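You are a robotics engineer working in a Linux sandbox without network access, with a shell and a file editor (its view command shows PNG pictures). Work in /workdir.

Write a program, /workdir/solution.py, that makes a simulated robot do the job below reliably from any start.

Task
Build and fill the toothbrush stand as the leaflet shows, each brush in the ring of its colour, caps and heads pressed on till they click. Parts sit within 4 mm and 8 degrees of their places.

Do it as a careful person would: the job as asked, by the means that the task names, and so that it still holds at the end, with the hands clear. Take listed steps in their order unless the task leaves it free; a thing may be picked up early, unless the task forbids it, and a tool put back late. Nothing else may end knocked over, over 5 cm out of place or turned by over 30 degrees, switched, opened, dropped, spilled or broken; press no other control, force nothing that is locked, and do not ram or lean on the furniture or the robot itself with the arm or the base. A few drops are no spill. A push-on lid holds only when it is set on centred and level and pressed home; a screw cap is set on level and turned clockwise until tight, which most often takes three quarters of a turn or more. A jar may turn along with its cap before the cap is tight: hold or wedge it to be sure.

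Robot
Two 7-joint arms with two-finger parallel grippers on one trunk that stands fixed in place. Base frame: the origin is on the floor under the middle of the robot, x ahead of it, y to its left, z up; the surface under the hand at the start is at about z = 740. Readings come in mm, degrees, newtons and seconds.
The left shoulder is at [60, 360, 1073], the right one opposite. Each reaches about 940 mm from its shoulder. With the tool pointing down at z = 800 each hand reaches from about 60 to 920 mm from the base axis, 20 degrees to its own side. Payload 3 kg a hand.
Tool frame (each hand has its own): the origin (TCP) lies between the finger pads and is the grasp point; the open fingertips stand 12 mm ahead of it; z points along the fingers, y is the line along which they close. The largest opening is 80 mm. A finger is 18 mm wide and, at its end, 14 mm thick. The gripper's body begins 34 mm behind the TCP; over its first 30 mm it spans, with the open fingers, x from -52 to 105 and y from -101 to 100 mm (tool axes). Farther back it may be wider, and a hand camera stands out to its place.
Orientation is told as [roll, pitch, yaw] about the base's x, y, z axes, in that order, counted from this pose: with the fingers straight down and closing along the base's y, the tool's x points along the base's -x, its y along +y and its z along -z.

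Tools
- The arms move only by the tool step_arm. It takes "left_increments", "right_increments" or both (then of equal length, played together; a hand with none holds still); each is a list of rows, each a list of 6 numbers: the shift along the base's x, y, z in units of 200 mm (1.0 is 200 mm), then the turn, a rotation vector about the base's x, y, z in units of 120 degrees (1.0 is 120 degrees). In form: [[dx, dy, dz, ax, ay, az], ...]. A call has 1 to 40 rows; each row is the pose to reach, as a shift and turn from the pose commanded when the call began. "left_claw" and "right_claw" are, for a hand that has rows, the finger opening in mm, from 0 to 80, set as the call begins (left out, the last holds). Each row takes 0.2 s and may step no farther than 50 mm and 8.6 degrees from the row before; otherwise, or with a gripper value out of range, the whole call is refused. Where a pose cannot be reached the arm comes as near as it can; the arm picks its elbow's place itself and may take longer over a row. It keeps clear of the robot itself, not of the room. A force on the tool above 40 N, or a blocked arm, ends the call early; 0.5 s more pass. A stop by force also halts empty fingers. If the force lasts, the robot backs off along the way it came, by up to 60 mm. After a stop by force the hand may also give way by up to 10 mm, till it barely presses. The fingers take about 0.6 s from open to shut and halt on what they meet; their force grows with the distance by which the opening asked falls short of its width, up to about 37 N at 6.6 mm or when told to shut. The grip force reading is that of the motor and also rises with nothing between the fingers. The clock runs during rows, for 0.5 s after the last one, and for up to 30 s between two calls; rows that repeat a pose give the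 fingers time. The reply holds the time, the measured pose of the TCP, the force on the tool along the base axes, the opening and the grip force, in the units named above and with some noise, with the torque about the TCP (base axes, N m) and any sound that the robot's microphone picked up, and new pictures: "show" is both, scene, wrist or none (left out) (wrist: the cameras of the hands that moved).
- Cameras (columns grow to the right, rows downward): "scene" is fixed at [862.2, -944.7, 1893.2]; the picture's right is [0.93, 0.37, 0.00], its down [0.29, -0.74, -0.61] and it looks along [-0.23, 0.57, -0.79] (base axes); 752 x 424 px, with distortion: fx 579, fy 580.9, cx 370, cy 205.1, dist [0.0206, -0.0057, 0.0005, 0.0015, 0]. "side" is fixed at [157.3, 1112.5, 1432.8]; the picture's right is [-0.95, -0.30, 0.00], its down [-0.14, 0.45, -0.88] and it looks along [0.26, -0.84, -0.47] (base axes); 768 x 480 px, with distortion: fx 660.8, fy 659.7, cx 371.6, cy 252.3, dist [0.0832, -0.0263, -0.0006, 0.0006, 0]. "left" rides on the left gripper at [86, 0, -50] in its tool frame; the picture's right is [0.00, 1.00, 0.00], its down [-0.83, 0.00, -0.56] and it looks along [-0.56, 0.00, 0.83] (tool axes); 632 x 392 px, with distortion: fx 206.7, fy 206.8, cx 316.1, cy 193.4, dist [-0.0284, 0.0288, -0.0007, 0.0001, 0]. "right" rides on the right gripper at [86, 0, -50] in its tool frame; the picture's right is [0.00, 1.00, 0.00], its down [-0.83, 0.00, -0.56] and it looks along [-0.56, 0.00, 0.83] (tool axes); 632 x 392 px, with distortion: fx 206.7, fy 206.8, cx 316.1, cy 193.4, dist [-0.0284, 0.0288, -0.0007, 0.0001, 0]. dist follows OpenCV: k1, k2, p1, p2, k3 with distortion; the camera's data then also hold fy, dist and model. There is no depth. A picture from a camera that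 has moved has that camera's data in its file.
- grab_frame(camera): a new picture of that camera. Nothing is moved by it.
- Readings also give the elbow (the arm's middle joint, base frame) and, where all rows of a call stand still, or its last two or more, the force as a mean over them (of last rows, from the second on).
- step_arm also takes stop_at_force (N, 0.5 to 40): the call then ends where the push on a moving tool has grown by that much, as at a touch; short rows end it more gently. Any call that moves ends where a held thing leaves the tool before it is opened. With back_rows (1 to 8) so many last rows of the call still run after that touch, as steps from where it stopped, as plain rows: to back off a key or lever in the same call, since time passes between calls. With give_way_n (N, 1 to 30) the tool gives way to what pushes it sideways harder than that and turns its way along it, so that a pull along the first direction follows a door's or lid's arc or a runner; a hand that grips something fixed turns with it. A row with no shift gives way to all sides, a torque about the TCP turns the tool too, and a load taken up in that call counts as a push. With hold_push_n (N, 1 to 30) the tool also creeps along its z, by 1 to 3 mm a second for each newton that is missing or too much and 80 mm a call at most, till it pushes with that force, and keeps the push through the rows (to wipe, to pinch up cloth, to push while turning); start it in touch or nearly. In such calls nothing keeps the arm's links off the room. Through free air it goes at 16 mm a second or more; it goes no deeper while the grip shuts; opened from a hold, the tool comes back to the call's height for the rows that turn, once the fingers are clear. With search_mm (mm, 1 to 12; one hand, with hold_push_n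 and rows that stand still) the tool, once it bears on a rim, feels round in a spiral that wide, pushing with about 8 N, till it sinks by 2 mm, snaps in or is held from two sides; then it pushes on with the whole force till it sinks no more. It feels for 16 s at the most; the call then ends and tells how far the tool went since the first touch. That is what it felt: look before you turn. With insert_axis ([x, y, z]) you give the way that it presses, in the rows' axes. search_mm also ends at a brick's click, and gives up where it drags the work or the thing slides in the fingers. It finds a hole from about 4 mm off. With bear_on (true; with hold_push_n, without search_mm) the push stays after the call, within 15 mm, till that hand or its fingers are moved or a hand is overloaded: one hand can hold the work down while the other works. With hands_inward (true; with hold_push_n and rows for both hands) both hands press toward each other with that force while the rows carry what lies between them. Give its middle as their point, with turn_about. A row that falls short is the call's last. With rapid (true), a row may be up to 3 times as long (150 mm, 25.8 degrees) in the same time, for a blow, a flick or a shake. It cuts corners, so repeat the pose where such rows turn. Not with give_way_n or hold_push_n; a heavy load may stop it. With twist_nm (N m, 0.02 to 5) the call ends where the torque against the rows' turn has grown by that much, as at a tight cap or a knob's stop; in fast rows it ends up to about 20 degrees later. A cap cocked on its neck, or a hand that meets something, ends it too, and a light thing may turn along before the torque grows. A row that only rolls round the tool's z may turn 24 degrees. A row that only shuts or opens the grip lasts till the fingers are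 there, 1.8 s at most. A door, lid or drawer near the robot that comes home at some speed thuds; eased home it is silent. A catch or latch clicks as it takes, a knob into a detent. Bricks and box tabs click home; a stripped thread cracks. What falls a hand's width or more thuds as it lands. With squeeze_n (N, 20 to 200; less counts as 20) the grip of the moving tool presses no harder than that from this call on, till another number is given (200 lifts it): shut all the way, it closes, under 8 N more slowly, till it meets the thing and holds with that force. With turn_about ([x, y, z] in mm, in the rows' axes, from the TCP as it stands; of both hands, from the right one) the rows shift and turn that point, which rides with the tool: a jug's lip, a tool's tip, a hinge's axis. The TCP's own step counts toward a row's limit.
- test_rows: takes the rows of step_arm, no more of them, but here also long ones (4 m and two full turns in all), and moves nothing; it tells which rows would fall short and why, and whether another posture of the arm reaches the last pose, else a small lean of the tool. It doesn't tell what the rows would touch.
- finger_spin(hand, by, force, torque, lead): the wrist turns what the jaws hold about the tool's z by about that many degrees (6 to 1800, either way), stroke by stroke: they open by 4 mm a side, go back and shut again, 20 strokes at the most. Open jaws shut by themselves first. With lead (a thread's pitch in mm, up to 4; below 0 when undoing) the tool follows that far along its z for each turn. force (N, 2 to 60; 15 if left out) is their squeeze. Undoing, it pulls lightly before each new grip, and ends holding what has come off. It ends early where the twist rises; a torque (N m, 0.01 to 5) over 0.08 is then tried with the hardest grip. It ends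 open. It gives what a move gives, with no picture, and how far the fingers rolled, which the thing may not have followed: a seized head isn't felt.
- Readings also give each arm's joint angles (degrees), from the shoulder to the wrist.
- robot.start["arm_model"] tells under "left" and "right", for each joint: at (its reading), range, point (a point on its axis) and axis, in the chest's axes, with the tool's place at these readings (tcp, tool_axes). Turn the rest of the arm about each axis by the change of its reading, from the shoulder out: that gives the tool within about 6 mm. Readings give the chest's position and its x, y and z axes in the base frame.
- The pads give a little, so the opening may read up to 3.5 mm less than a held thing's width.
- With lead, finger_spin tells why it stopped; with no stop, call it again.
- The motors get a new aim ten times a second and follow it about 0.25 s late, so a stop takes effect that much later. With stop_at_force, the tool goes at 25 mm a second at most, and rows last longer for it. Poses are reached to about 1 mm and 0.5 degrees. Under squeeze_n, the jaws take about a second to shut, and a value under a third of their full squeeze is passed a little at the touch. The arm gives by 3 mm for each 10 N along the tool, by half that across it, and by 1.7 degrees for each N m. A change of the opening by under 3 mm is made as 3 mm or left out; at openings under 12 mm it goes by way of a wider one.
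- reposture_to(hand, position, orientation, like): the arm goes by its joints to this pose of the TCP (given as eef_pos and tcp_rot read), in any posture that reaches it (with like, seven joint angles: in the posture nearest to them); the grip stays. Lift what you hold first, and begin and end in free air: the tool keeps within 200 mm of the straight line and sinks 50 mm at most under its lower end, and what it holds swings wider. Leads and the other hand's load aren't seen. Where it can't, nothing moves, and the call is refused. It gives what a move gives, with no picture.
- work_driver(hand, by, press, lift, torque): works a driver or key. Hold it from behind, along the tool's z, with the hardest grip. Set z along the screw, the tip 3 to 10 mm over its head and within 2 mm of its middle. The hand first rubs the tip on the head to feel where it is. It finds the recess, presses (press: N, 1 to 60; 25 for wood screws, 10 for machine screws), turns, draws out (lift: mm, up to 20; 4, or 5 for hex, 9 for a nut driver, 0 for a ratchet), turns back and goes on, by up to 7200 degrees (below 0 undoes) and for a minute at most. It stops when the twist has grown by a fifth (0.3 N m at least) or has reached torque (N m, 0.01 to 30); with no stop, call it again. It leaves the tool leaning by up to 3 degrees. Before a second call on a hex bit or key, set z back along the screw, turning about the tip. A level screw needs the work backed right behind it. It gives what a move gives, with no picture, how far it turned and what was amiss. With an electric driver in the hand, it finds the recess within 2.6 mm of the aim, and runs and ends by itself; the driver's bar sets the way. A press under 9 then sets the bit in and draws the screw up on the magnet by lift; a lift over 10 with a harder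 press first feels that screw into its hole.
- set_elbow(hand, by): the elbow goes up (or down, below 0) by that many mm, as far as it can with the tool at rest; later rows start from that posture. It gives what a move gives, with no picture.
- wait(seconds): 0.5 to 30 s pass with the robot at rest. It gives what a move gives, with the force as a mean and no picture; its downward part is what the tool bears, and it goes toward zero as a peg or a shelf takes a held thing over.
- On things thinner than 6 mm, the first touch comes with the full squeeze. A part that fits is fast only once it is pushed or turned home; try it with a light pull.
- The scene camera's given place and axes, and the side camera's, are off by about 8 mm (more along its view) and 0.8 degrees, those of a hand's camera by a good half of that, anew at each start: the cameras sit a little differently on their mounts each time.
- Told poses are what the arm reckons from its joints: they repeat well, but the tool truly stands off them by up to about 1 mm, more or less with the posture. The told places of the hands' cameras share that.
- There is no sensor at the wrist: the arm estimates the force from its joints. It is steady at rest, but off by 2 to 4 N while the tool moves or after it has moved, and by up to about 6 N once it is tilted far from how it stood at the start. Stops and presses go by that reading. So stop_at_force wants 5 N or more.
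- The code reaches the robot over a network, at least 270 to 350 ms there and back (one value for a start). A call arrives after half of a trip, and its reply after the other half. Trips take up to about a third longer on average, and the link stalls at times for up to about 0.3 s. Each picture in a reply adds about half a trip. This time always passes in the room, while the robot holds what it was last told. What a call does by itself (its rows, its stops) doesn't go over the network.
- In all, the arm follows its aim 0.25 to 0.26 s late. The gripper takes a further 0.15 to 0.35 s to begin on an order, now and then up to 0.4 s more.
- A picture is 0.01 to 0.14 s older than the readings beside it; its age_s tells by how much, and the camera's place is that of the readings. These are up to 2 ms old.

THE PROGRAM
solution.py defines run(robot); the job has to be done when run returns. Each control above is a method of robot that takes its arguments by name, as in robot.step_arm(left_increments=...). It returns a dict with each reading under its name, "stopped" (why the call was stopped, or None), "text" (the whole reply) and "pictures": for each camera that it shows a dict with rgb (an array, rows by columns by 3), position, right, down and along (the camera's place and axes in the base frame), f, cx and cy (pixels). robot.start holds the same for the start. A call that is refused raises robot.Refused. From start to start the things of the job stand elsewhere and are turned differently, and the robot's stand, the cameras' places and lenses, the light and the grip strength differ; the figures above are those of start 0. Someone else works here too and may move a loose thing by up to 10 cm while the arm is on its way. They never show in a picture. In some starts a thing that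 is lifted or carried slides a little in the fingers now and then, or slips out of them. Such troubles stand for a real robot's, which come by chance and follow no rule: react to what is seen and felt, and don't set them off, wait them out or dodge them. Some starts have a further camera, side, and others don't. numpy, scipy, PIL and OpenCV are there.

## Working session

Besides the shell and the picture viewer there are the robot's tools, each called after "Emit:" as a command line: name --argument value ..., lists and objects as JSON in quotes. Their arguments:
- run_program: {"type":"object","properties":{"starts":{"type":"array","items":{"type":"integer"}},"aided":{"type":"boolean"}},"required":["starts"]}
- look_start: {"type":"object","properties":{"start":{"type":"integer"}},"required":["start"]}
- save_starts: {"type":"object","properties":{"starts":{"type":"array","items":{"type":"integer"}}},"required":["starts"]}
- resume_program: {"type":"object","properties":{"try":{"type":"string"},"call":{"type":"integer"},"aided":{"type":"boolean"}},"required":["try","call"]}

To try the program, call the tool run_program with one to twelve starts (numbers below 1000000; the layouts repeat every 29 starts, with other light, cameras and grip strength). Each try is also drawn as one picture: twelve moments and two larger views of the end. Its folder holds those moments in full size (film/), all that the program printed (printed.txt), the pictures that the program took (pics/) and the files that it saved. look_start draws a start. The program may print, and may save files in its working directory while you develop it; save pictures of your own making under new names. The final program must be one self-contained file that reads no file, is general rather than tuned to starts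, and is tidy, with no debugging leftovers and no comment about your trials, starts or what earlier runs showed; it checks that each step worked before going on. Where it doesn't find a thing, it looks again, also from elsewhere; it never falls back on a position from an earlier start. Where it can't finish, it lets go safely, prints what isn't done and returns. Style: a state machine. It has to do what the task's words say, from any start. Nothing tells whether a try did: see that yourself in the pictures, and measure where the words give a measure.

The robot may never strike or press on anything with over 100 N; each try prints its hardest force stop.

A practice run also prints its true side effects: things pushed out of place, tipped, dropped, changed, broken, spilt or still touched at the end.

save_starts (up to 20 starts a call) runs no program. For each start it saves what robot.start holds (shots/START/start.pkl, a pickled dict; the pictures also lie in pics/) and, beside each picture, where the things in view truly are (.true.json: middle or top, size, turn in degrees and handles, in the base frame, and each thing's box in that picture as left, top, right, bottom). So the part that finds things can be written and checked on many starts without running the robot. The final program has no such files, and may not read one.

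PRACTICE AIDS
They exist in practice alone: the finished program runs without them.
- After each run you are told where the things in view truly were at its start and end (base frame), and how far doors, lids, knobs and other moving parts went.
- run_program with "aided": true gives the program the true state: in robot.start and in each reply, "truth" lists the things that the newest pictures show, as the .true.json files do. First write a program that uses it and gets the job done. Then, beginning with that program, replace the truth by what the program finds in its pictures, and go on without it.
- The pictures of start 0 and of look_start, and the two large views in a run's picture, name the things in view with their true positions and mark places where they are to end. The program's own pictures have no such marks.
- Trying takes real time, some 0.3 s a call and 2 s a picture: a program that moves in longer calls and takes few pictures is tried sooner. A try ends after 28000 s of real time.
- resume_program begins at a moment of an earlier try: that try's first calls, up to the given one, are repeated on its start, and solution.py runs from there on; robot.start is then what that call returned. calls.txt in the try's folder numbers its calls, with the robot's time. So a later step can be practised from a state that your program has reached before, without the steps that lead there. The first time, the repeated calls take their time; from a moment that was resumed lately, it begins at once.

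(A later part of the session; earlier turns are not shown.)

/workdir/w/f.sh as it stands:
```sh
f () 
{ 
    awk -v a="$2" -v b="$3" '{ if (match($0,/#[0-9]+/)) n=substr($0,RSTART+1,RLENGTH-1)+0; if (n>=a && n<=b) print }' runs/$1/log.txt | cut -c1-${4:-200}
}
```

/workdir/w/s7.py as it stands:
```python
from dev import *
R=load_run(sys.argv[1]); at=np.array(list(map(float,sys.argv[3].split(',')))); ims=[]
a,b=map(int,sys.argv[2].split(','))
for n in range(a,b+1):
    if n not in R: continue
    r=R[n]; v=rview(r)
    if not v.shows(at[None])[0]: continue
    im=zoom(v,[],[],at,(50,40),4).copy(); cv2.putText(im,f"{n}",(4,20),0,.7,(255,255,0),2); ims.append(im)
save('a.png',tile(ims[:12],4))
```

```bash
cd /workdir; . w/f.sh; f 036_start441 296 340 150 | grep -v " 0.00 " | cut -c1-140 | head -120; cd w; sed -i 's/(50,40),4)/(HW,int(HW*.8)),200\/HW)/; s/^R=load_run/HW=int(sys.argv[4]) if len(sys.argv)>4 else 50\nR=load_run/' s7.py; python3 s7.py 036_start441 296,340 585,519,750 25
```

```text
== find #296 ('cap', 'white', 122) cap [517.7 330.2 740. ] y0.3 l0.0
   #298 t841 l n6 [504.7 325.2 977.9] h20/20 e[ 0.  -0.2 -0.1] 0.1 F[0.7, 0.7, -2.0] w80.0 q3:-27    LOOK
   #300 t846 l n14 [480.9 394.1 966.9] h-60/5 e[ 0.3 -0.2  0.5] 0.2 F[-2.2, 1.8, -2.5] w80.0 q3:-35    LOOK
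   #302 t850 l n14 [527.9 339.4 977.7] h-140/20 e[-0.4  0.3 -0.3] 0.3 F[-2.0, 2.2, 0.3] w80.0 q3:-33    LOOK
  search cap 0.64 [583.4 516.1 740.5] y-0.3 l2.6 0.2s
  search cap 0.54 [581.2 348.2 813. ] y-0.1 l1.3 0.3s
  search cap 0.51 [576.9 511.2 751.1] y43.3 l91.2 0.3s
  search cap 0.32 [478.7 282.7 826.1] y-139.5 l91.8 0.3s
  search cap 0.49 [583.7 516.6 756.2] y102.4 l176.7 0.2s
  search cap 0.39 [592.4 356.3 830.3] y124.5 l177.9 0.2s
  locate cap 0.90 [588.5 517.6 743.4] y1.9 l32.3
== examine #302 ('cap', 'white', 122) cap [588.5 517.6 743.4] y1.9 l32.3
   #304 t857 l n9 [598.8 527.3 863.8] h-140/5 e[ 0.1  0.  -0.4] 0.3 F[-1.9, 0.1, -0.8] w80.0 q3:-32    LOOK
   #306 t861 l n14 [561.8 559.9 854.4] h-60/12 e[-0.1 -0.1 -0. ] 0.2 F[-0.8, 1.1, -1.5] w80.0 q3:-39    LOOK
   #309 t867 l n15 [600.7 522.3 864.6] h20/20 e[-0.3 -0.   0.3] 0.1 F[-0.7, 1.4, -0.8] w80.0 q3:-48    LOOK
   #312 t873 l n15 [596.3 467.8 854.9] h100/12 e[ 1.  -0.5  0.5] 0.3 F[-0.4, 1.5, -0.5] w80.0 q3:-49    LOOK
  search cap 0.66 [582.9 517.4 741.4] y-0.9 l7.3 0.3s
  search cap 0.55 [579.5 509.6 749.4] y63.1 l93.5 0.3s
  search cap 0.43 [584.3 516.2 755.2] y-76.8 l174.3 0.3s
  locate cap 0.75 [580.6 515.1 743.5] y-1.0 l23.5
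  orient cap [580.3 514.7 744.3] y-0.7 l26.5 centre [581.5 515.7 747.4] axis [0.35, 0.28, 0.89] b0.76
== next_step #312 ('cap', 'white', 122) 
== plan #312 ('cap', 'white', 122) 
== approach #314 ('cap', 'white', 122) cap left cost 4.1 spin 160 end [ 511.6 -151.6  816. ] tilt 27>0
   #315 t884 l n13 [585.4 519.1 838.9] h39/27 e[-0.3  0.1  0.5] 0.5 F[-0.4, 1.9, -1.6] w39.8 q3:-10    LOOK
  fit cap v1 d(tool)[0.92, -1.01, 0.16] r[-0.8 -0.6 -0. ] -> [580.3 513.3 744.6] y-0.9 l26.0 q0.75/60 c0.66
   #316 t886 l n3 [585.7 516.3 786. ] h39/26 e[ 0.1 -1.1 -0.6] 0.4 F[-1.6, 0.8, -0.9] w39.8 q3:-10    LOOK
  fit cap v2 d(tool)[0.1, 0.2, -0.55] r[-0.1 -0.3 -0. ] -> [580.3 513.6 745.1] y-0.9 l25.6 q0.58/120 c0.61
== grasp #316 ('cap', 'white', 122) 
   #317 t887 l n1 [585.9 517.8 782. ] h39/26 e[0.3 0.2 0. ] 0.4 F[0.2, 1.1, -1.6] w39.8 q3:-10    
   #318 t889 l n7 [585.6 517.5 759.4] h38/26 e[ 0.  -0.1  0.4] 0.6 F[0.7, 0.3, -1.2] w39.8 q3:-9 {'stop_at_force': 10}   
   #319 t890 l n1 [585.6 517.7 759.4] h39/26 e[0.  0.2 0. ] 0.1 F[0.6, 0.3, -1.3] w39.8 q3:-9    LOOK
  fit cap v1 d(tool)[-1.2, -0.17, 0.46] r[ 0.1 -0.3 -0. ] -> [581.  514.  744.2] y-0.9 l25.3 q0.64/60 c0.62
  fit cap v3 d(tool)[-0.7, 0.01, 0.73] r[ 0.2 -0.4 -0. ] -> [581.3 514.2 743.2] y-0.8 l24.9 q0.60/180 c0.63
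   #320 t892 l n2 [585.6 517.6 759.5] h39/26 e[ 0.  -0.1  0.1] 0.1 F[0.8, 0.1, -1.2] w13.7 q3:-9    LOOK
   #321 t894 l n2 [585.6 517.6 759.5] h39/26 e[0. 0. 0.] 0.0 F[0.6, 0.2, -1.3] w40.6 q3:-9    
   #322 t896 l n2 [585.6 518.  825.7] h39/25 e[ 0.   0.4 -0.3] 0.6 F[-0.9, 1.2, -3.7] w40.6 q3:-10    
== next_step #322 ('cap', 'white', 122) 
== find #322 ('cap', 'white', 122) cap [581.3 514.2 743.2] y-0.8 l24.9
   #324 t898 l n7 [571.7 505.7 980.7] h40/20 e[-0.1 -0.5 -0.1] 0.4 F[-0.2, 1.0, -1.9] w80.0 q3:-12    LOOK
   #326 t903 l n14 [525.8 563.2 969.3] h-40/5 e[0.1 0.5 0. ] 0.5 F[-2.2, 0.3, -2.1] w80.0 q3:-11    LOOK
   #328 t907 l n14 [589.3 526.8 981.2] h-120/20 e[-0.1 -0.3  0.4] 0.1 F[-2.7, 1.9, -1.7] w80.0 q3:-7    LOOK
  search cap 0.76 [586.3 518.7 738.2] y-0.2 l2.7 0.2s
  search cap 0.50 [480.7 292.  759.2] y0.4 l4.2 0.2s
  search cap 0.46 [479.9 296.9 764.8] y0.1 l5.6 0.2s
  search cap 0.63 [588.8 374.3 814.1] y-1.4 l1.5 0.2s
  search cap 0.71 [580.9 510.7 746.4] y48.3 l89.0 0.3s
  search cap 0.49 [597.7 376.1 771.5] y-92.2 l92.0 0.3s
  search cap 0.53 [589.6 377.7 774.9] y-107.0 l85.7 0.3s
  search cap 0.30 [577.4 355.  825.3] y-10.0 l92.5 0.3s
  search cap 0.38 [585.9 518.3 752.9] y75.1 l177.5 0.2s
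  search cap 0.37 [481.5 293.8 770.7] y-40.2 l177.1 0.2s
  search cap 0.39 [591.6 374.9 784.3] y-58.7 l175.5 0.2s
  locate cap 0.76 [586.3 518.7 738.2] y-0.2 l2.7
== examine #328 ('cap', 'white', 122) cap [586.3 518.7 738.2] y-0.2 l2.7
   #330 t913 l n6 [594.  532.2 859.3] h-120/5 e[-0.1 -0.  -0.2] 0.1 F[-2.1, 1.9, -1.0] w80.0 q3:-2    LOOK
   #332 t917 l n14 [548.5 550.2 849.5] h-40/12 e[ 0.3 -0.2 -0.2] 0.2 F[-2.0, 2.3, -0.9] w80.0 q3:-3    LOOK
   #334 t922 l n15 [597.8 527.9 859.7] h40/20 e[-0.1 -0.4  0.2] 0.1 F[-0.2, 1.3, -2.4] w80.0 q3:-24    LOOK
   #336 t926 l n14 [594.  505.3 859.2] h120/5 e[-0.1  0.4 -0.3] 0.1 F[-1.9, -0.1, -2.6] w80.0 q3:-35    LOOK
  search cap 0.75 [585.6 519.9 742.3] y0.1 l4.6 0.2s
  search cap 0.62 [590.9 525.2 750.8] y-142.6 l91.0 0.3s
  search cap 0.53 [585.1 519.5 756.7] y18.8 l178.9 0.3s
  locate cap 0.75 [585.6 519.9 742.3] y0.1 l4.6
  orient cap [585.5 520.1 741.1] y0.1 l6.9 centre [585.1 520.  744.6] axis [-0.12, -0.03, 0.99] b0.68
== next_step #336 ('cap', 'white', 122) 
```

View /workdir/w/a.png

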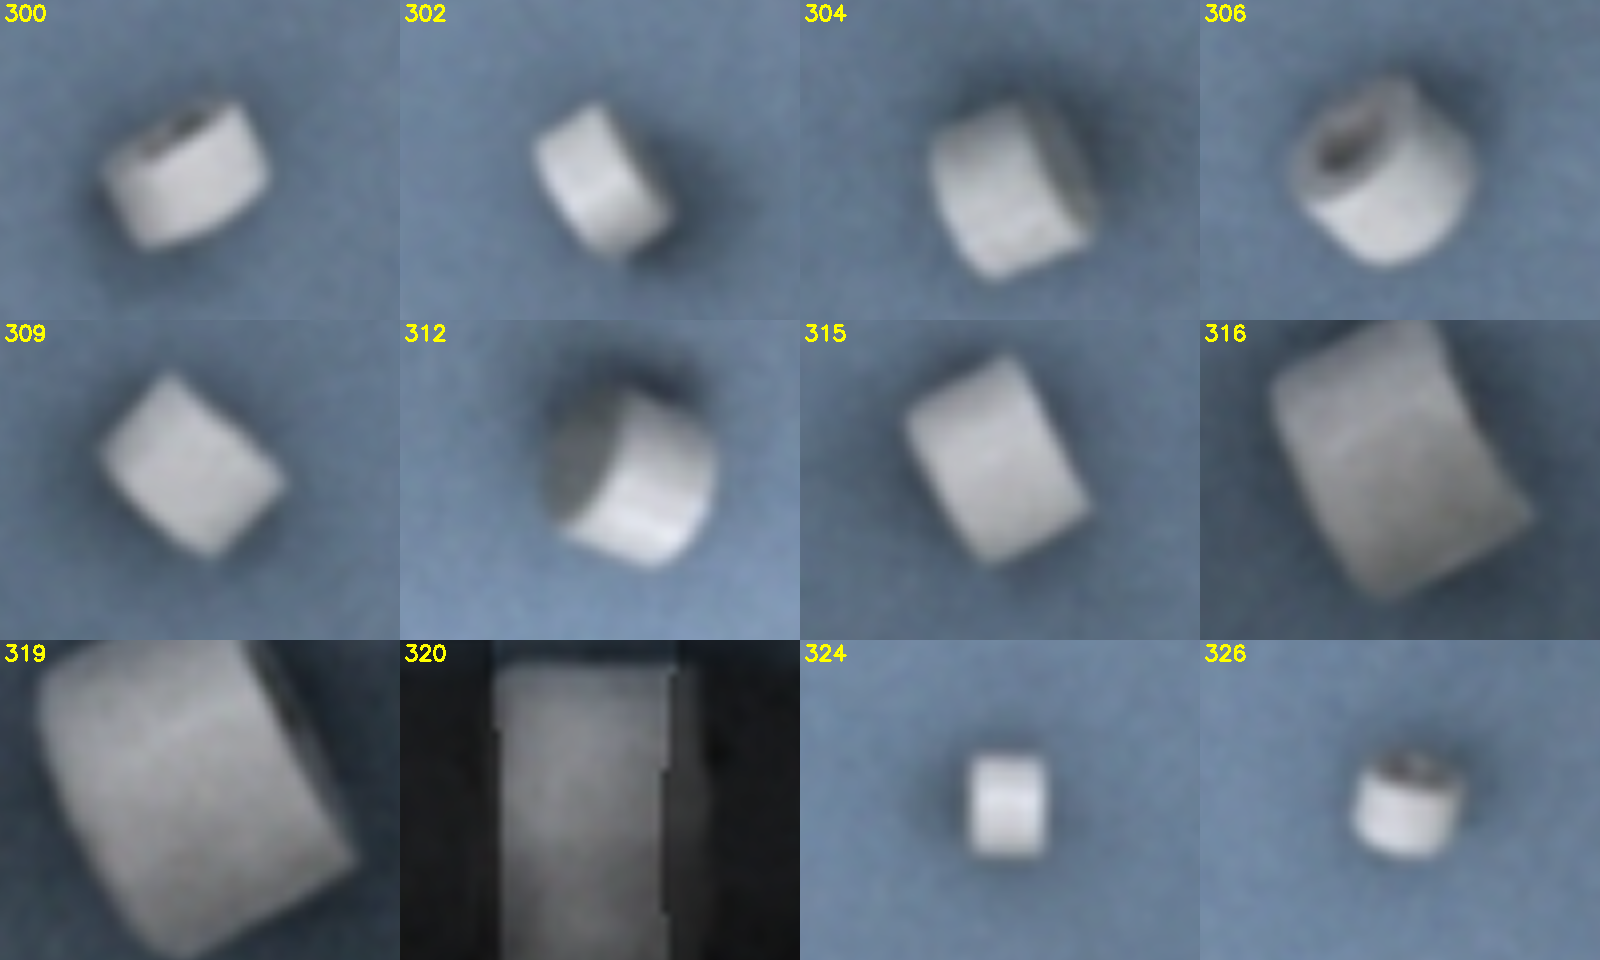

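```bash
cd /workdir/w; wc -l p/*; cat p/10_model*; cat p/20_vision*
```

```text
   327 p/10_model.py
   292 p/20_vision.py
   272 p/30_search.py
   288 p/40_arm.py
   283 p/50_plan.py
   621 p/60_job.py
  2083 total
"""Builds the toothbrush stand and fills it, guided by the two hand cameras.

Every part has a model made of convex solids. The same models serve to find the parts
in the pictures, to fit their poses to the pictures' edges and to keep the hands clear.
Lengths are in mm, angles in degrees, forces in N.
"""
import collections
import contextlib
import copy
import functools
import heapq
import itertools
import math

import cv2
import numpy as np
from scipy.spatial.transform import Rotation

TABLE = 740.0
UP = np.array([0.0, 0.0, 1.0])


# ----------------------------------------------------------------------------- geometry

def turn(axis, angle):
    return Rotation.from_euler(axis, angle, degrees=True).as_matrix()


def from_vector(vector):
    return Rotation.from_rotvec(vector, degrees=True).as_matrix()


def to_vector(matrix):
    return Rotation.from_matrix(matrix).as_rotvec(degrees=True)


def wrap(angle, period=360.0):
    return (angle + period / 2) % period - period / 2


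def length(vector):
    return np.linalg.norm(vector, axis=-1)


def unit(vector):
    return vector / np.maximum(length(vector), 1e-9)[..., None]


def grid(*axes):
    return np.stack(np.meshgrid(*axes, indexing='ij'), -1).reshape(-1, len(axes))


def spaced(low, high, step):
    """The middles of equal steps of at most that length from low to high."""
    count = max(1, int(np.ceil((high - low) / step)))
    return low + (np.arange(count) + 0.5) * (high - low) / count


class Pose:
    def __init__(self, p=(0, 0, 0), R=np.eye(3)):
        self.p, self.R = np.array(p, float), np.array(R, float)

    def __mul__(self, other):
        return Pose(self.apply(other.p), self.R @ other.R)

    def inverse(self):
        return Pose(-self.R.T @ self.p, self.R.T)

    def apply(self, points):
        return np.asarray(points, float) @ self.R.T + self.p

    def local(self, points):
        return (np.asarray(points, float) - self.p) @ self.R

    def shifted(self, shift):
        return Pose(self.p + shift, self.R)

    def raised(self, height):
        return self.shifted(UP * height)

    @property
    def yaw(self):
        return np.degrees(np.arctan2(self.R[1, 0] - self.R[0, 1], self.R[0, 0] + self.R[1, 1]))

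    @property
    def lean(self):
        return np.degrees(np.arccos(np.clip(self.R[2, 2], -1, 1)))


def upright(x, y, z, yaw=0.0):
    return Pose((x, y, z), turn('z', yaw))


# ------------------------------------------------------------------------------- models

PAINTS = {
    'table': (93, 110, 130), 'wood': (132, 107, 74), 'hole': (67, 51, 32), 'white': (162, 162, 162),
    'grey': (103, 108, 116), 'dark': (38, 41, 45), 'steel': (112, 113, 116), 'yellow': (160, 135, 35),
    'teal': (38, 114, 118), 'pink': (132, 72, 98), 'green': (48, 102, 65), 'blue': (36, 64, 118),
    'orange': (140, 84, 30), 'pale': (135, 143, 152), 'sand': (132, 72, 98), 'unknown': (90, 90, 90)}
PAINT = {name: index for index, name in enumerate(PAINTS)}
RGB = np.array(list(PAINTS.values()), float)
# Paints whose look cannot be relied on, and paints that differ little from each other in shade.
VAGUE = tuple(PAINT[name] for name in ('unknown', 'steel', 'hole', 'sand'))
PALE = tuple(PAINT[name] for name in ('table', 'white', 'pale'))
COLOURS = ('pink', 'green', 'blue', 'orange')


class Solid:
    """A convex piece along its own z: a cone frustum with end radii a and b, or a box
    with half sides a and b. soft tells how far rounding draws in the edges at its two ends."""

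    def __init__(self, is_round, z0, z1, a, b, paint, pose, soft):
        self.is_round, self.z0, self.z1, self.a, self.b, self.soft = is_round, z0, z1, a, b, soft
        self.paint, self.pose, self.flat = PAINT[paint], pose, z1 - z0 < 0.2
        if is_round:
            angle = np.arange(24) * np.pi / 12
            slope = (a - b) / (z1 - z0)
            sides = np.c_[np.cos(angle), np.sin(angle), np.full(24, slope)]
            limits = np.full(24, a * np.cos(np.pi / 24) + slope * z0)
        else:
            sides, limits = np.array([[1, 0, 0], [-1, 0, 0], [0, 1, 0], [0, -1, 0]]), [a, a, b, b]
        normals = np.vstack([UP, -UP, sides])
        self.normals = unit(normals) @ pose.R.T
        self.limits = np.r_[z1, -z0, limits] / length(normals) + self.normals @ pose.p
        self.centre = pose.apply((0, 0, (z0 + z1) / 2))
        self.radius = np.hypot(max(a, b) if is_round else np.hypot(a, b), (z1 - z0) / 2)

    def entry(self, eye, rays):
        """How far each ray runs to the solid (infinite if it misses), and the face it meets."""
        rate = rays @ self.normals.T
        reach = (self.limits - self.normals @ eye) / np.where(np.abs(rate) < 1e-9, 1e-9, rate)
        inward = np.where(rate <= -1e-9, reach, -np.inf)
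        near, far = inward.max(1), np.where(rate > -1e-9, reach, np.inf).min(1)
        return np.where((near < far) & (near > 0), near, np.inf), self.normals[inward.argmax(1)]

    def distance(self, points):
        x, y, z = self.pose.local(points).T
        height = np.maximum(z - self.z1, self.z0 - z)
        if self.is_round:
            gaps = np.c_[np.hypot(x, y) - np.interp(z, [self.z0, self.z1], [self.a, self.b]), height]
        else:
            gaps = np.c_[np.abs(x) - self.a, np.abs(y) - self.b, height]
        return length(np.maximum(gaps, 0)) + np.minimum(gaps.max(1), 0)

    def creases(self):
        """Points on the solid's edges, the edges' directions, and the shifts that rounding gives them."""
        step = np.clip(self.radius / 6, 1.5, 6)
        ends = [(self.z1, self.b, self.soft[1], -1)] + ([] if self.flat else [(self.z0, self.a, self.soft[0], 1)])
        rows = []
        for z, radius, soft, inward in ends:
            if self.is_round:
                for angle in spaced(0, 2 * np.pi, min(step, 2.5) / radius):
                    c, s = np.cos(angle), np.sin(angle)
                    rows.append((radius * c, radius * s, z, -s, c, 0, -soft * c, -soft * s, soft * inward))
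                continue
            for side in (-1, 1):
                rows += [(x, side * self.b, z, 1, 0, 0, 0, -soft * side, soft * inward)
                         for x in spaced(1 - self.a, self.a - 1, min(step, self.a / 4))]
                rows += [(side * self.a, y, z, 0, 1, 0, -soft * side, 0, soft * inward)
                         for y in spaced(1 - self.b, self.b - 1, min(step, self.b / 4))]
        if not self.is_round and self.z1 - self.z0 > 5:
            rows += [(x * self.a, y * self.b, z, 0, 0, 1, -x * self.soft[1], -y * self.soft[1], 0)
                     for x, y, z in grid([-1, 1], [-1, 1], spaced(self.z0 + 1, self.z1 - 1, step))]
        points, ways, shifts = np.split(np.array(rows, float), 3, 1)
        return self.pose.apply(points), ways @ self.pose.R.T, shifts @ self.pose.R.T

    def outline(self, eye):
        """The creases and, of a round solid, the two lines of its silhouette as seen from eye."""
        points, ways, shifts = ([part] for part in self.creases)
        x, y, z = self.pose.local(eye)
        slope = (self.b - self.a) / (self.z1 - self.z0)
        ratio = (self.a + slope * (z - self.z0)) / max(np.hypot(x, y), 1e-6)
        if self.is_round and not self.flat and abs(ratio) < 0.95:
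            heights = spaced(self.z0, self.z1, 2.0)
            for side in (-1, 1):
                angle = np.arctan2(y, x) + side * np.arccos(ratio)
                out = np.array([np.cos(angle), np.sin(angle), 0])
                radii = self.a + slope * (heights - self.z0)
                points.append(self.pose.apply(radii[:, None] * out + heights[:, None] * UP))
                ways.append(np.tile(self.pose.R @ unit(out * slope + UP), (len(heights), 1)))
                shifts.append(np.zeros((len(heights), 3)))
        return np.vstack(points), np.vstack(ways), np.vstack(shifts)

    def moved(self, pose):
        return Solid(self.is_round, self.z0, self.z1, self.a, self.b, list(PAINTS)[self.paint],
                     pose * self.pose, self.soft)


def rod(z0, z1, r0, r1, paint, x=0.0, y=0.0, R=np.eye(3), z=0.0, soft=(0, 0)):
    return Solid(True, z0, z1, r0, r1, paint, Pose((x, y, z), R), soft)


def box(z0, z1, half_x, half_y, paint, x=0.0, y=0.0, R=np.eye(3), z=0.0, soft=(0, 0)):
    return Solid(False, z0, z1, half_x, half_y, paint, Pose((x, y, z), R), soft)


def disc(z, radius, paint, x=0.0, y=0.0):
    return rod(z, z + 0.05, radius, radius, paint, x, y)


RINGS = dict(zip(COLOURS, (-78.0, -26.0, 26.0, 78.0)))
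TO_FRONT = turn('x', 90)


def model(kind, colour='white'):
    """The solids of a thing, in its own frame: the origin under its middle, its front towards -y."""
    if kind == 'base':
        return ([box(0, 18, 140, 72, 'wood'), disc(18, 16, 'hole', -28, -36), disc(18, 12.5, 'hole', 28, -36)]
                + [disc(18, 13.5, 'hole', x, 40) for x in RINGS.values()]
                + [box(18, 18.05, 6, 22.9, 'hole', x, 40) for x in (-122, 122)]
                + [rod(18, 27.8, 23.6, 21.7, 'grey', x, -36, soft=(0, 0.7)) for x in (-96, 96)])
    if kind == 'shelf':
        return ([box(0, 10, 136, 22, 'wood', soft=(0.1, 0.1))] + [disc(10, 4.6, 'hole', x) for x in (-122, 122)]
                + [disc(10.2, 19, ring, x) for ring, x in RINGS.items()]
                + [disc(10.25, 13.7, 'hole', x) for x in RINGS.values()])
    if kind == 'handle':
        return [rod(0, 14.2, 12.6, 12.6, 'white', soft=(0.6, 0)), rod(14.2, 92.1, 12.7, 12.8, colour),
                rod(92.1, 103.8, 12.8, 11.8, 'white'), rod(103.8, 112.5, 11.8, 8.2, 'white'),
                rod(112.5, 128, 2.3, 2.3, 'steel'), rod(11, 12.9, 4.55, 4.55, 'white', z=82.3, R=TO_FRONT)]
    if kind == 'head':
        tufts = [rod(3.5, 10, 1.15, 1.15, colour, 4.4 * np.cos(angle), z=57.5 + 4.4 * np.sin(angle), R=TO_FRONT)
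                 for angle in np.radians(range(36, 360, 72))]
        return [rod(0, 17.4, 7.35, 7.6, colour, soft=(0.15, 0)), rod(17.4, 30.5, 7.6, 4.2, 'white'),
                rod(30.5, 54, 4.2, 3.5, 'white'), rod(-1.4, 3.5, 6.5, 6.5, 'white', z=57.4, R=TO_FRONT),
                rod(3.5, 9.9, 4.2, 4.2, 'pale', z=57.5, R=TO_FRONT)] + tufts
    return {
        'board': lambda: [box(0, 58, 5, 22, 'wood', soft=(0.2, 0.2)), rod(58, 78, 4.1, 4.1, 'steel', soft=(0, 0.4))],
        'cap': lambda: [rod(0, 14, 9.6, 10.1, 'white', soft=(0.3, 0.45)), disc(-0.05, 4.3, 'grey')],
        'cup': lambda: [rod(0, 70, 26.5, 22.4, 'white', soft=(-0.3, 0.55))],
        'timer': lambda: [rod(0, 16.1, 11.8, 11.8, 'yellow', soft=(0.7, 0)), disc(16.1, 11.8, 'unknown'),
                          rod(16.1, 22.8, 8.3, 8.3, 'sand'), rod(22.8, 28.6, 8.3, 5.7, 'sand'),
                          rod(56.9, 68, 11.8, 11.8, 'yellow', soft=(0, 0.2))],
        'dispenser': lambda: [rod(0, 78, 15.1, 15.1, 'pale', soft=(0.4, 0)),
                              rod(78, 97.7, 15, 14.4, 'teal', soft=(0, 0.45))],
        'holder': lambda: [box(0, 17, 55, 34, 'dark')],
        'rack': lambda: [box(0, 6, 99.5, 44, 'dark'), box(6, 25, 99.5, 22, 'dark', 0, 22)],
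        'rest': lambda: [box(0, 6.2, 119, 25, 'dark')] + [box(6.2, 17, 5, 25, 'dark', x) for x in (-52, 52)],
        'leaflet': lambda: [box(0, 330, 210, 1, 'white', R=turn('x', -30))],
    }[kind]()


class Thing:
    def __init__(self, kind, pose, colour='white', solids=None):
        self.kind, self.colour, self.pose, self.height = kind, colour, pose, pose.p[2]
        self.solids = solids or model(kind, colour)
        self.middle = np.mean([solid.centre for solid in self.solids], 0)
        self.radius = max(length(solid.centre - self.middle) + solid.radius for solid in self.solids)
        self.group, self.origin = [self], None

    def __str__(self):
        return self.kind if self.colour == 'white' else f'{self.colour} {self.kind}'

    @property
    def centre(self):
        return self.pose.apply(self.middle)

    def skeleton(self):
        return np.vstack([solid.creases[0] for solid in self.solids if not solid.flat])

    @property
    def points(self):
        return self.pose.apply(self.skeleton)

    def distance(self, points):
        local = self.pose.local(points)
        return np.min([solid.distance(local) for solid in self.solids if not solid.flat], 0)

    def clearance(self, others, enough=25.0):
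        """The smallest gap to other things; no more than enough is told."""
        own = self.points
        low, high, least = own.min(0) - enough, own.max(0) + enough, enough
        for other in others:
            if other is self or length(other.centre - self.centre) > other.radius + self.radius + enough:
                continue
            theirs = other.points
            near = theirs[((theirs > low) & (theirs < high)).all(1)]
            mine = own[((own > theirs.min(0) - enough) & (own < theirs.max(0) + enough)).all(1)]
            for thing, points in ((self, near), (other, mine)):
                if len(points):
                    least = min(least, thing.distance(points).min())
        return least

    def level(self):
        """Stands the thing upright at the height of what bears it, where that is known."""
        if self.height is not None:
            self.pose = upright(*self.pose.p[:2], self.height, self.pose.yaw)

    def join(self, group):
        """Leaves the things it stood with and stands with these from now on."""
        self.group.remove(self)
        self.group = group
        group.append(self)

    def carry_to(self, pose):
        """Moves the thing together with those it stands with."""
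        change = pose * self.pose.inverse()
        for member in self.group:
            member.pose = change * member.pose


def within(eye, rays, centre, radius):
    """Which of the rays (unit vectors) pass through that ball."""
    offset = centre - eye
    return rays @ offset > np.sqrt(max(offset @ offset - radius ** 2, 0)) if length(offset) > radius \
        else np.ones(len(rays), bool)


def cast(things, eye, rays):
    """What each ray meets first: its distance, paint, surface normal and the thing's index."""
    depth = np.where(rays[:, 2] < -1e-3, (TABLE - 0.01 - eye[2]) / np.minimum(rays[:, 2], -1e-3), 1e5)
    paint, owner = np.full(len(rays), PAINT['table']), np.full(len(rays), -1)
    normal = np.tile(UP, (len(rays), 1))
    for index, thing in enumerate(things):
        near = np.flatnonzero(within(eye, rays, thing.centre, thing.radius))
        origin, ways = thing.pose.local(eye), rays[near] @ thing.pose.R
        for solid in thing.solids if len(near) else ():
            some = within(origin, ways, solid.centre, solid.radius)
            if some.any():
                reach, face = solid.entry(origin, ways[some])
                first = reach < depth[near[some]]
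                hit = near[some][first]
                depth[hit], paint[hit], owner[hit] = reach[first], solid.paint, index
< truncated lines 334-363 >
... < 0, np.float32(0.33), np.float32(0.22))) ** 2
    like = (1 + misfit / 8) ** -4
    like[..., PAINT['orange']] = np.maximum(like[..., PAINT['orange']], like[..., PAINT['hole']] / 2)
    return like


class Lens:
    """What is learnt of one hand camera: how it is off on its mount and the table's hue in it."""

    def __init__(self):
        self.mount, self.hue, self.gains = np.zeros(6), None, np.ones(3, np.float32)


class View:
    """A picture of a hand camera, free of distortion and balanced on the table's colour."""

    def __init__(self, picture, tool, opening, lens, load=None):
        self.tool, self.opening, self.lens, self.offset = tool, opening, lens, np.zeros(3)
        self.load = [copy.copy(load)] if load else []
        self.told = Pose(picture['position'], np.array([picture[k] for k in ('right', 'down', 'along')]).T)
        self.focal = np.array([picture['f'], picture.get('fy', picture['f'])])
        self.centre = np.array([picture['cx'], picture['cy']])
        self.size = np.array(picture['rgb'].shape[1::-1])
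        matrix = np.array([[self.focal[0], 0, self.centre[0]], [0, self.focal[1], self.centre[1]], [0, 0, 1]])
        source, _ = cv2.initUndistortRectifyMap(matrix, np.array(picture.get('dist', [0] * 5), float), None, matrix,
                                                tuple(self.size), cv2.CV_32FC2)
        self.inside = ((source > 2) & (source < self.size - 3)).all(-1)
        self.image = cv2.remap(picture['rgb'].astype(np.float32), source, None, cv2.INTER_CUBIC)
        self.update()
        self.balance()
        self.image = cv2.GaussianBlur(self.image * lens.gains, (0, 0), 0.6)

    def update(self):
        """Takes over the latest corrections of the camera's place."""
        mount = self.lens.mount
        self.camera = (self.told * Pose(mount[:3], from_vector(mount[3:]))).shifted(self.offset)
        self.eye = self.camera.p
        hidden = (~self.inside).astype(np.uint8)
        for side, (near, z0, far, z1) in itertools.product((-1, 1), FINGER_OUTLINE):
            corners = [(x, side * (self.opening / 2 + y), z) for x in (-9.5, 9.5)
                       for span, z in ((near, z0), (far, z1)) for y in span]
            pixels = np.round(self.project(self.tool.apply(corners))).astype(np.int32)
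            cv2.fillConvexPoly(hidden, cv2.convexHull(pixels), 1)
        hidden[-24:] = 1
        margin = 5 if mount.any() else 21
        self.usable = 1.0 - cv2.dilate(hidden, np.ones((margin, margin), np.uint8)).astype(np.float32)

    def balance(self):
        """Finds the gains that give the table, the bluest large surface in view, its usual colour."""
        pixels = grid(*(np.arange(4, size, 6) for size in self.size))
        colours = sample(self.image, pixels)[(sample(self.usable, pixels) > 0.5) & (self.rays(pixels)[:, 2] < -0.3)]
        red, blue, light = chroma(colours)
        tint = blue - red
        if self.lens.hue is None:
            self.lens.hue = np.percentile(tint, 88, method='nearest')
            for _ in range(4):
                self.lens.hue = np.percentile(tint[np.abs(tint - self.lens.hue) < 0.06], 50, method='nearest')
        table = np.abs(tint - self.lens.hue) < 0.06
        if table.sum() > 100:
            lit = np.median(colours[table & (light >= np.median(light[table]))], 0)
            self.lens.gains = (RGB[PAINT['table']] / np.maximum(lit, 1)).astype(np.float32)

    def project(self, points):
        local = self.camera.local(points)
        return local[..., :2] / np.maximum(local[..., 2:], 1e-3) * self.focal + self.centre

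    def rays(self, pixels):
        return unit(np.c_[(pixels - self.centre) / self.focal, np.ones(len(pixels))] @ self.camera.R.T)

    def shows(self, points):
        return sample(self.usable, np.clip(self.project(points), -9, 9999)) > 0.99

    def paints(self):
        """For each paint a picture of how surely a pixel shows it."""
        like = likeness(self.image)
        return np.moveaxis(like / (like.max(-1, keepdims=True) + 0.01), -1, 0).astype(np.float32).copy()

    def explained(self, things):
        """A picture of how surely each pixel shows one of these things."""
        covered = {}
        for thing in things + self.load:
            for solid in thing.solids:
                points = thing.pose.apply(solid.creases[0])
                points = points[self.camera.local(points)[:, 2] > 20]
                if len(points) > 2:
                    mask = covered.setdefault(solid.paint, np.zeros(self.usable.shape, np.float32))
                    cv2.fillConvexPoly(mask, cv2.convexHull(np.round(self.project(points)).astype(np.int32)), 1)
        shares = [cv2.dilate(mask, np.ones((3, 3))) * self.paints[paint] for paint, mask in covered.items()]
        return np.clip(2 * np.max(shares, 0), 0, 1) if shares else np.float32(0)


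class Edges:
    """The edges of a thing that a view should show, and the colour step across each.

    The hand shades what it holds and takes it before any background, so there any step counts;
    likewise between pale things and the table, where shade can turn the step round.
    """

    def __init__(self, view, thing, scene):
        self.view, self.thing, self.any_step = view, thing, thing in view.load
        origin = thing.pose.local(view.eye)
        points, ways, shifts = (np.vstack(part) for part in zip(*(solid.outline(origin) for solid in thing.solids)))
        seen = view.shows(thing.pose.apply(points))
        self.points, self.ways = points[seen], ways[seen]
        self.step, self.sides, self.loose = np.zeros((0, 3)), np.zeros((2, 0), int), np.zeros(0, bool)
        if not seen.any():
            return
        world, pixels, across = self.placed()
        scene = [thing] + [other for other in scene + view.load if other is not thing]
        probes = np.vstack([pixels, pixels - 1.3 * across, pixels + 1.3 * across])
        depth, paint, normal, owner = (part.reshape(3, len(pixels), *part.shape[1:])
                                       for part in cast(scene, view.eye, view.rays(probes)))
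        distance = length(world - view.eye)
        colour = RGB[paint] * (0.64 + 0.36 * np.maximum(normal[..., 2:], 0))
        step, mean = colour[2] - colour[1], unit(colour[2] + colour[1])
        step -= 0.6 * mean * (step * mean).sum(1, keepdims=True)
        covered = ((owner[1:] != 0) & (depth[1:] < distance + 3)).any(0)
        keep = (depth[0] > distance - 1.5) & (owner[1:] == 0).any(0) & ~covered
        keep &= (owner[1] != owner[2]) | (paint[1] != paint[2]) if self.any_step else length(step) > 11
        keep &= (paint[1:] != PAINT['unknown']).all(0)
        self.points, self.ways = (points + shifts)[seen][keep], self.ways[keep]
        self.step, self.sides = step[keep], paint[1:, keep]
        self.loose = self.any_step | (np.isin(self.sides, PALE).all(0) & (self.sides[0] != self.sides[1]))

    def placed(self):
        world = self.thing.pose.apply(self.points)
        pixels = self.view.project(world)
        along = unit(self.view.project(world + 0.1 * self.ways @ self.thing.pose.R.T) - pixels)
        return world, pixels, along[:, ::-1] * (1, -1)

    def measure(self, reach):
        """For each edge point: whether the picture has that edge within reach pixels, how far
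        off it lies, the point, and the pixels by which it moves per mm."""
        world, pixels, across = self.placed()
        offsets = np.arange(-np.ceil(reach) - 1, np.ceil(reach) + 1.1, 0.5)
        line = pixels[:, None] + offsets[:, None] * across[:, None]
        profile = sample(self.view.image, line)
        rise, offsets = profile[:, 2:] - profile[:, :-2], offsets[1:-1]
        slope = np.where(self.loose[:, None], length(rise), (rise * unit(self.step)[:, None]).sum(2))
        size = np.where(self.loose, 60.0, length(self.step))
        before, at, after = slope[:, :-2], slope[:, 1:-1], slope[:, 2:]
        peaks = (at >= before) & (at > after) & (sample(self.view.usable, line[:, 2:-2]) > 0.99)
        merit = np.minimum(at, 0.35 * size[:, None]) / (1 + (offsets[1:-1] / reach) ** 2 * 1.5)
        rows, best = np.arange(len(at)), np.where(peaks, merit, 0).argmax(1)
        before, at, after = before[rows, best], at[rows, best], after[rows, best]
        found = peaks[rows, best] & (at > np.maximum(2.5, 0.07 * size))
        gap = offsets[best + 1] + 0.25 * (before - after) / np.minimum(before - 2 * at + after, -1e-6)
        local = self.view.camera.local(world)
        scaled = across * self.view.focal
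        rate = np.c_[scaled, -(scaled * local[:, :2]).sum(1) / local[:, 2]] / local[:, 2:]
        return found, gap, world, rate @ self.view.camera.R.T

    def matched(self):
        """Which edge points the picture bears out, in place and in colour."""
        if not len(self.points):
            return np.zeros(0, bool)
        found, gap, _, rate = self.measure(2)
        if self.any_step:
            return found & (np.abs(gap) < 1.0)
        _, pixels, across = self.placed()
        like = likeness(sample(self.view.image, pixels + np.array([-2.0, 2.0])[:, None, None] * across))
        fitting = np.take_along_axis(like, self.sides[..., None], 2)[..., 0] > 0.1 * like.max(2)
        return found & (np.abs(gap) < np.maximum(1.3, 0.8 * length(rate))) & fitting.any(0)


def quality(views, thing, scene):
    """The share of a thing's edge points that the views bear out, and their number."""
    matched = np.concatenate([Edges(view, thing, scene).matched() for view in views] + [[]])
    return matched.sum() / (len(matched) + 4), len(matched)


# How far a thing may be off along x, y, z and round them, by what is known of it.
STANDING = (30, 30, 0.01, 0.01, 0.01, 10)
TUMBLED = (30, 30, 3, 5, 5, 10)
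LEANING = (6, 6, 6, 8, 8, 8)
ASKEW = (3, 3, 2, 2, 2, 2)
LET_GO = (3, 3, 2, 2, 2, 8)
STAND = (3, 3, 0.7, 0.05, 0.05, 1)
CLOSE_UP = (3, 3, 0.15, 0.05, 0.05, 0.3)
GUIDED = (0.5, 0.5, 0.2, 0.3, 0.3, 0.3)


def adjust(views, freedoms, scene, reaches=(5, 3, 2, 1.5), frame=None, calibrate=False):
    """Fits the poses of things to the views' edges, and the cameras' mounts too if asked.

    freedoms tells for each thing how far it may be off along x, y, z and round them: in the
    axes and about the origin of frame, or else in the room's axes about the thing's foot.
    """
    things = list(freedoms)
    lenses = list(dict.fromkeys(view.lens for view in views)) if calibrate else []
    spreads = np.concatenate([freedoms[thing] for thing in things] + [(6, 6, 6, 1, 1, 1)] * len(lenses)
                             + [(0.3, 0.3, 0.3)] * (len(views) * calibrate))
    frames = {thing: frame or Pose(thing.pose.p) for thing in things}
    total = np.zeros(len(spreads))
    for stage, reach in enumerate(reaches):
        if stage % 2 == 0:
            sets = [Edges(view, thing, scene) for view in views for thing in things]
        blocks = []
        for edges in (edges for edges in sets if len(edges.points)):
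            view, axes = edges.view, frames[edges.thing]
            found, gap, world, rate = edges.measure(reach)
            columns = [6 * things.index(edges.thing) + np.arange(6)]
            slopes = [rate @ axes.R, np.radians(np.cross(world - axes.p, rate)) @ axes.R]
            if calibrate:
                columns += [6 * (len(things) + lenses.index(view.lens)) + np.arange(6),
                            6 * (len(things) + len(lenses)) + 3 * views.index(view) + np.arange(3)]
                slopes += [-rate @ view.camera.R, -np.radians(np.cross(world - view.eye, rate)) @ view.camera.R, -rate]
            blocks.append((np.concatenate(columns), np.hstack(slopes)[found], gap[found]))
        change = np.zeros(len(spreads))
        for scale in reach * np.array([0.5, 0.35, 0.25, 0.2, 0.2]):
            system, right = np.diag(spreads ** -2.0), -total * spreads ** -2.0
            for columns, slopes, gap in blocks:
                weight = 1 / (1 + ((gap - slopes @ change[columns]) / scale) ** 2) / (0.5 + scale) ** 2
                system[np.ix_(columns, columns)] += slopes.T @ (slopes * weight[:, None])
                right[columns] += slopes.T @ (gap * weight)
            change = np.linalg.solve(system, right)
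        total += change
        for thing, twist in zip(things, change[:6 * len(things)].reshape(-1, 6)):
            axes = frames[thing]
            thing.pose = axes * Pose(twist[:3], from_vector(twist[3:])) * axes.inverse() * thing.pose
            frames[thing] = axes.shifted(axes.R @ twist[:3])
        if calibrate:
            rest = change[6 * len(things):]
            for lens, twist in zip(lenses, rest[:6 * len(lenses)].reshape(-1, 6)):
                lens.mount = lens.mount + twist
            for view, shift in zip(views, rest[6 * len(lenses):].reshape(-1, 3)):
                view.offset = view.offset + shift
                view.update()


def shifted_in_hand(views, scene, knocked):
    """The held part's pose if the views show that it has slid between the pads, or else None.

    The camera rides with the part, so the two pictures differ only in their background; the later counts twice.
    A part that has been knocked against something is more likely to have swung round the pads.
    A cap is too short for a swing to show.
    """
    load, tool = views[-1].load[0], views[-1].tool
    start, twins = load.pose, [copy.copy(views[-1]) for _ in range(3)]
    twins[0].image = views[0].image

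    def support():
        sets = [edges for edges in (Edges(twin, load, scene) for twin in twins) if len(edges.points)]
        matched = np.concatenate([edges.matched()[np.abs(edges.placed()[2][:, 1]) > 0.6] for edges in sets] + [[]])
        slide = abs(load.pose.p[2] - start.p[2])
        return matched.sum() / (len(matched) + 8) + 0.2 * coverage(twins[1:2], load, scene) - 0.004 * slide

    def fitted(pose, freedom):
        load.pose = pose
        adjust(twins, {load: freedom}, scene, (4, 3, 2, 1.5), frame=Pose(tool.p, stance(heading(tool))))
        return support(), load.pose

    before = twins[0].project(load.points)
    drops = np.arange(-5, 13, 2.5) if load.kind in ('cap', 'shelf') else np.arange(-2.5, 21, 2.5)
    results = [fitted(start.raised(-drop), (0.02, 0.02, 3, 0.02, 0.02, 0.02)) for drop in drops]
    for swing, drop in itertools.product(range(-12, 13, 4), (-2, 1, 5)) if load.kind != 'cap' else ():
        share, pose = fitted((tool * Pose(R=turn('y', swing)) * tool.inverse() * start).raised(-drop),
                             (0.2, 0.02, 3, 0.02, 3, 0.02))
        results.append((share - (0.04 if knocked else 0.1), pose))
    share, best = max(results, key=lambda result: result[0])
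    load.pose = start
    moved = np.percentile(length(twins[0].project(best.apply(load.skeleton)) - before), 80)
    matters = length((best.p - start.p) * (2, 2, 1)) > 1.6
    return best if matters and moved > (3.5 if load.kind == 'cap' else 2.0) and share > support() + 0.06 else None
```

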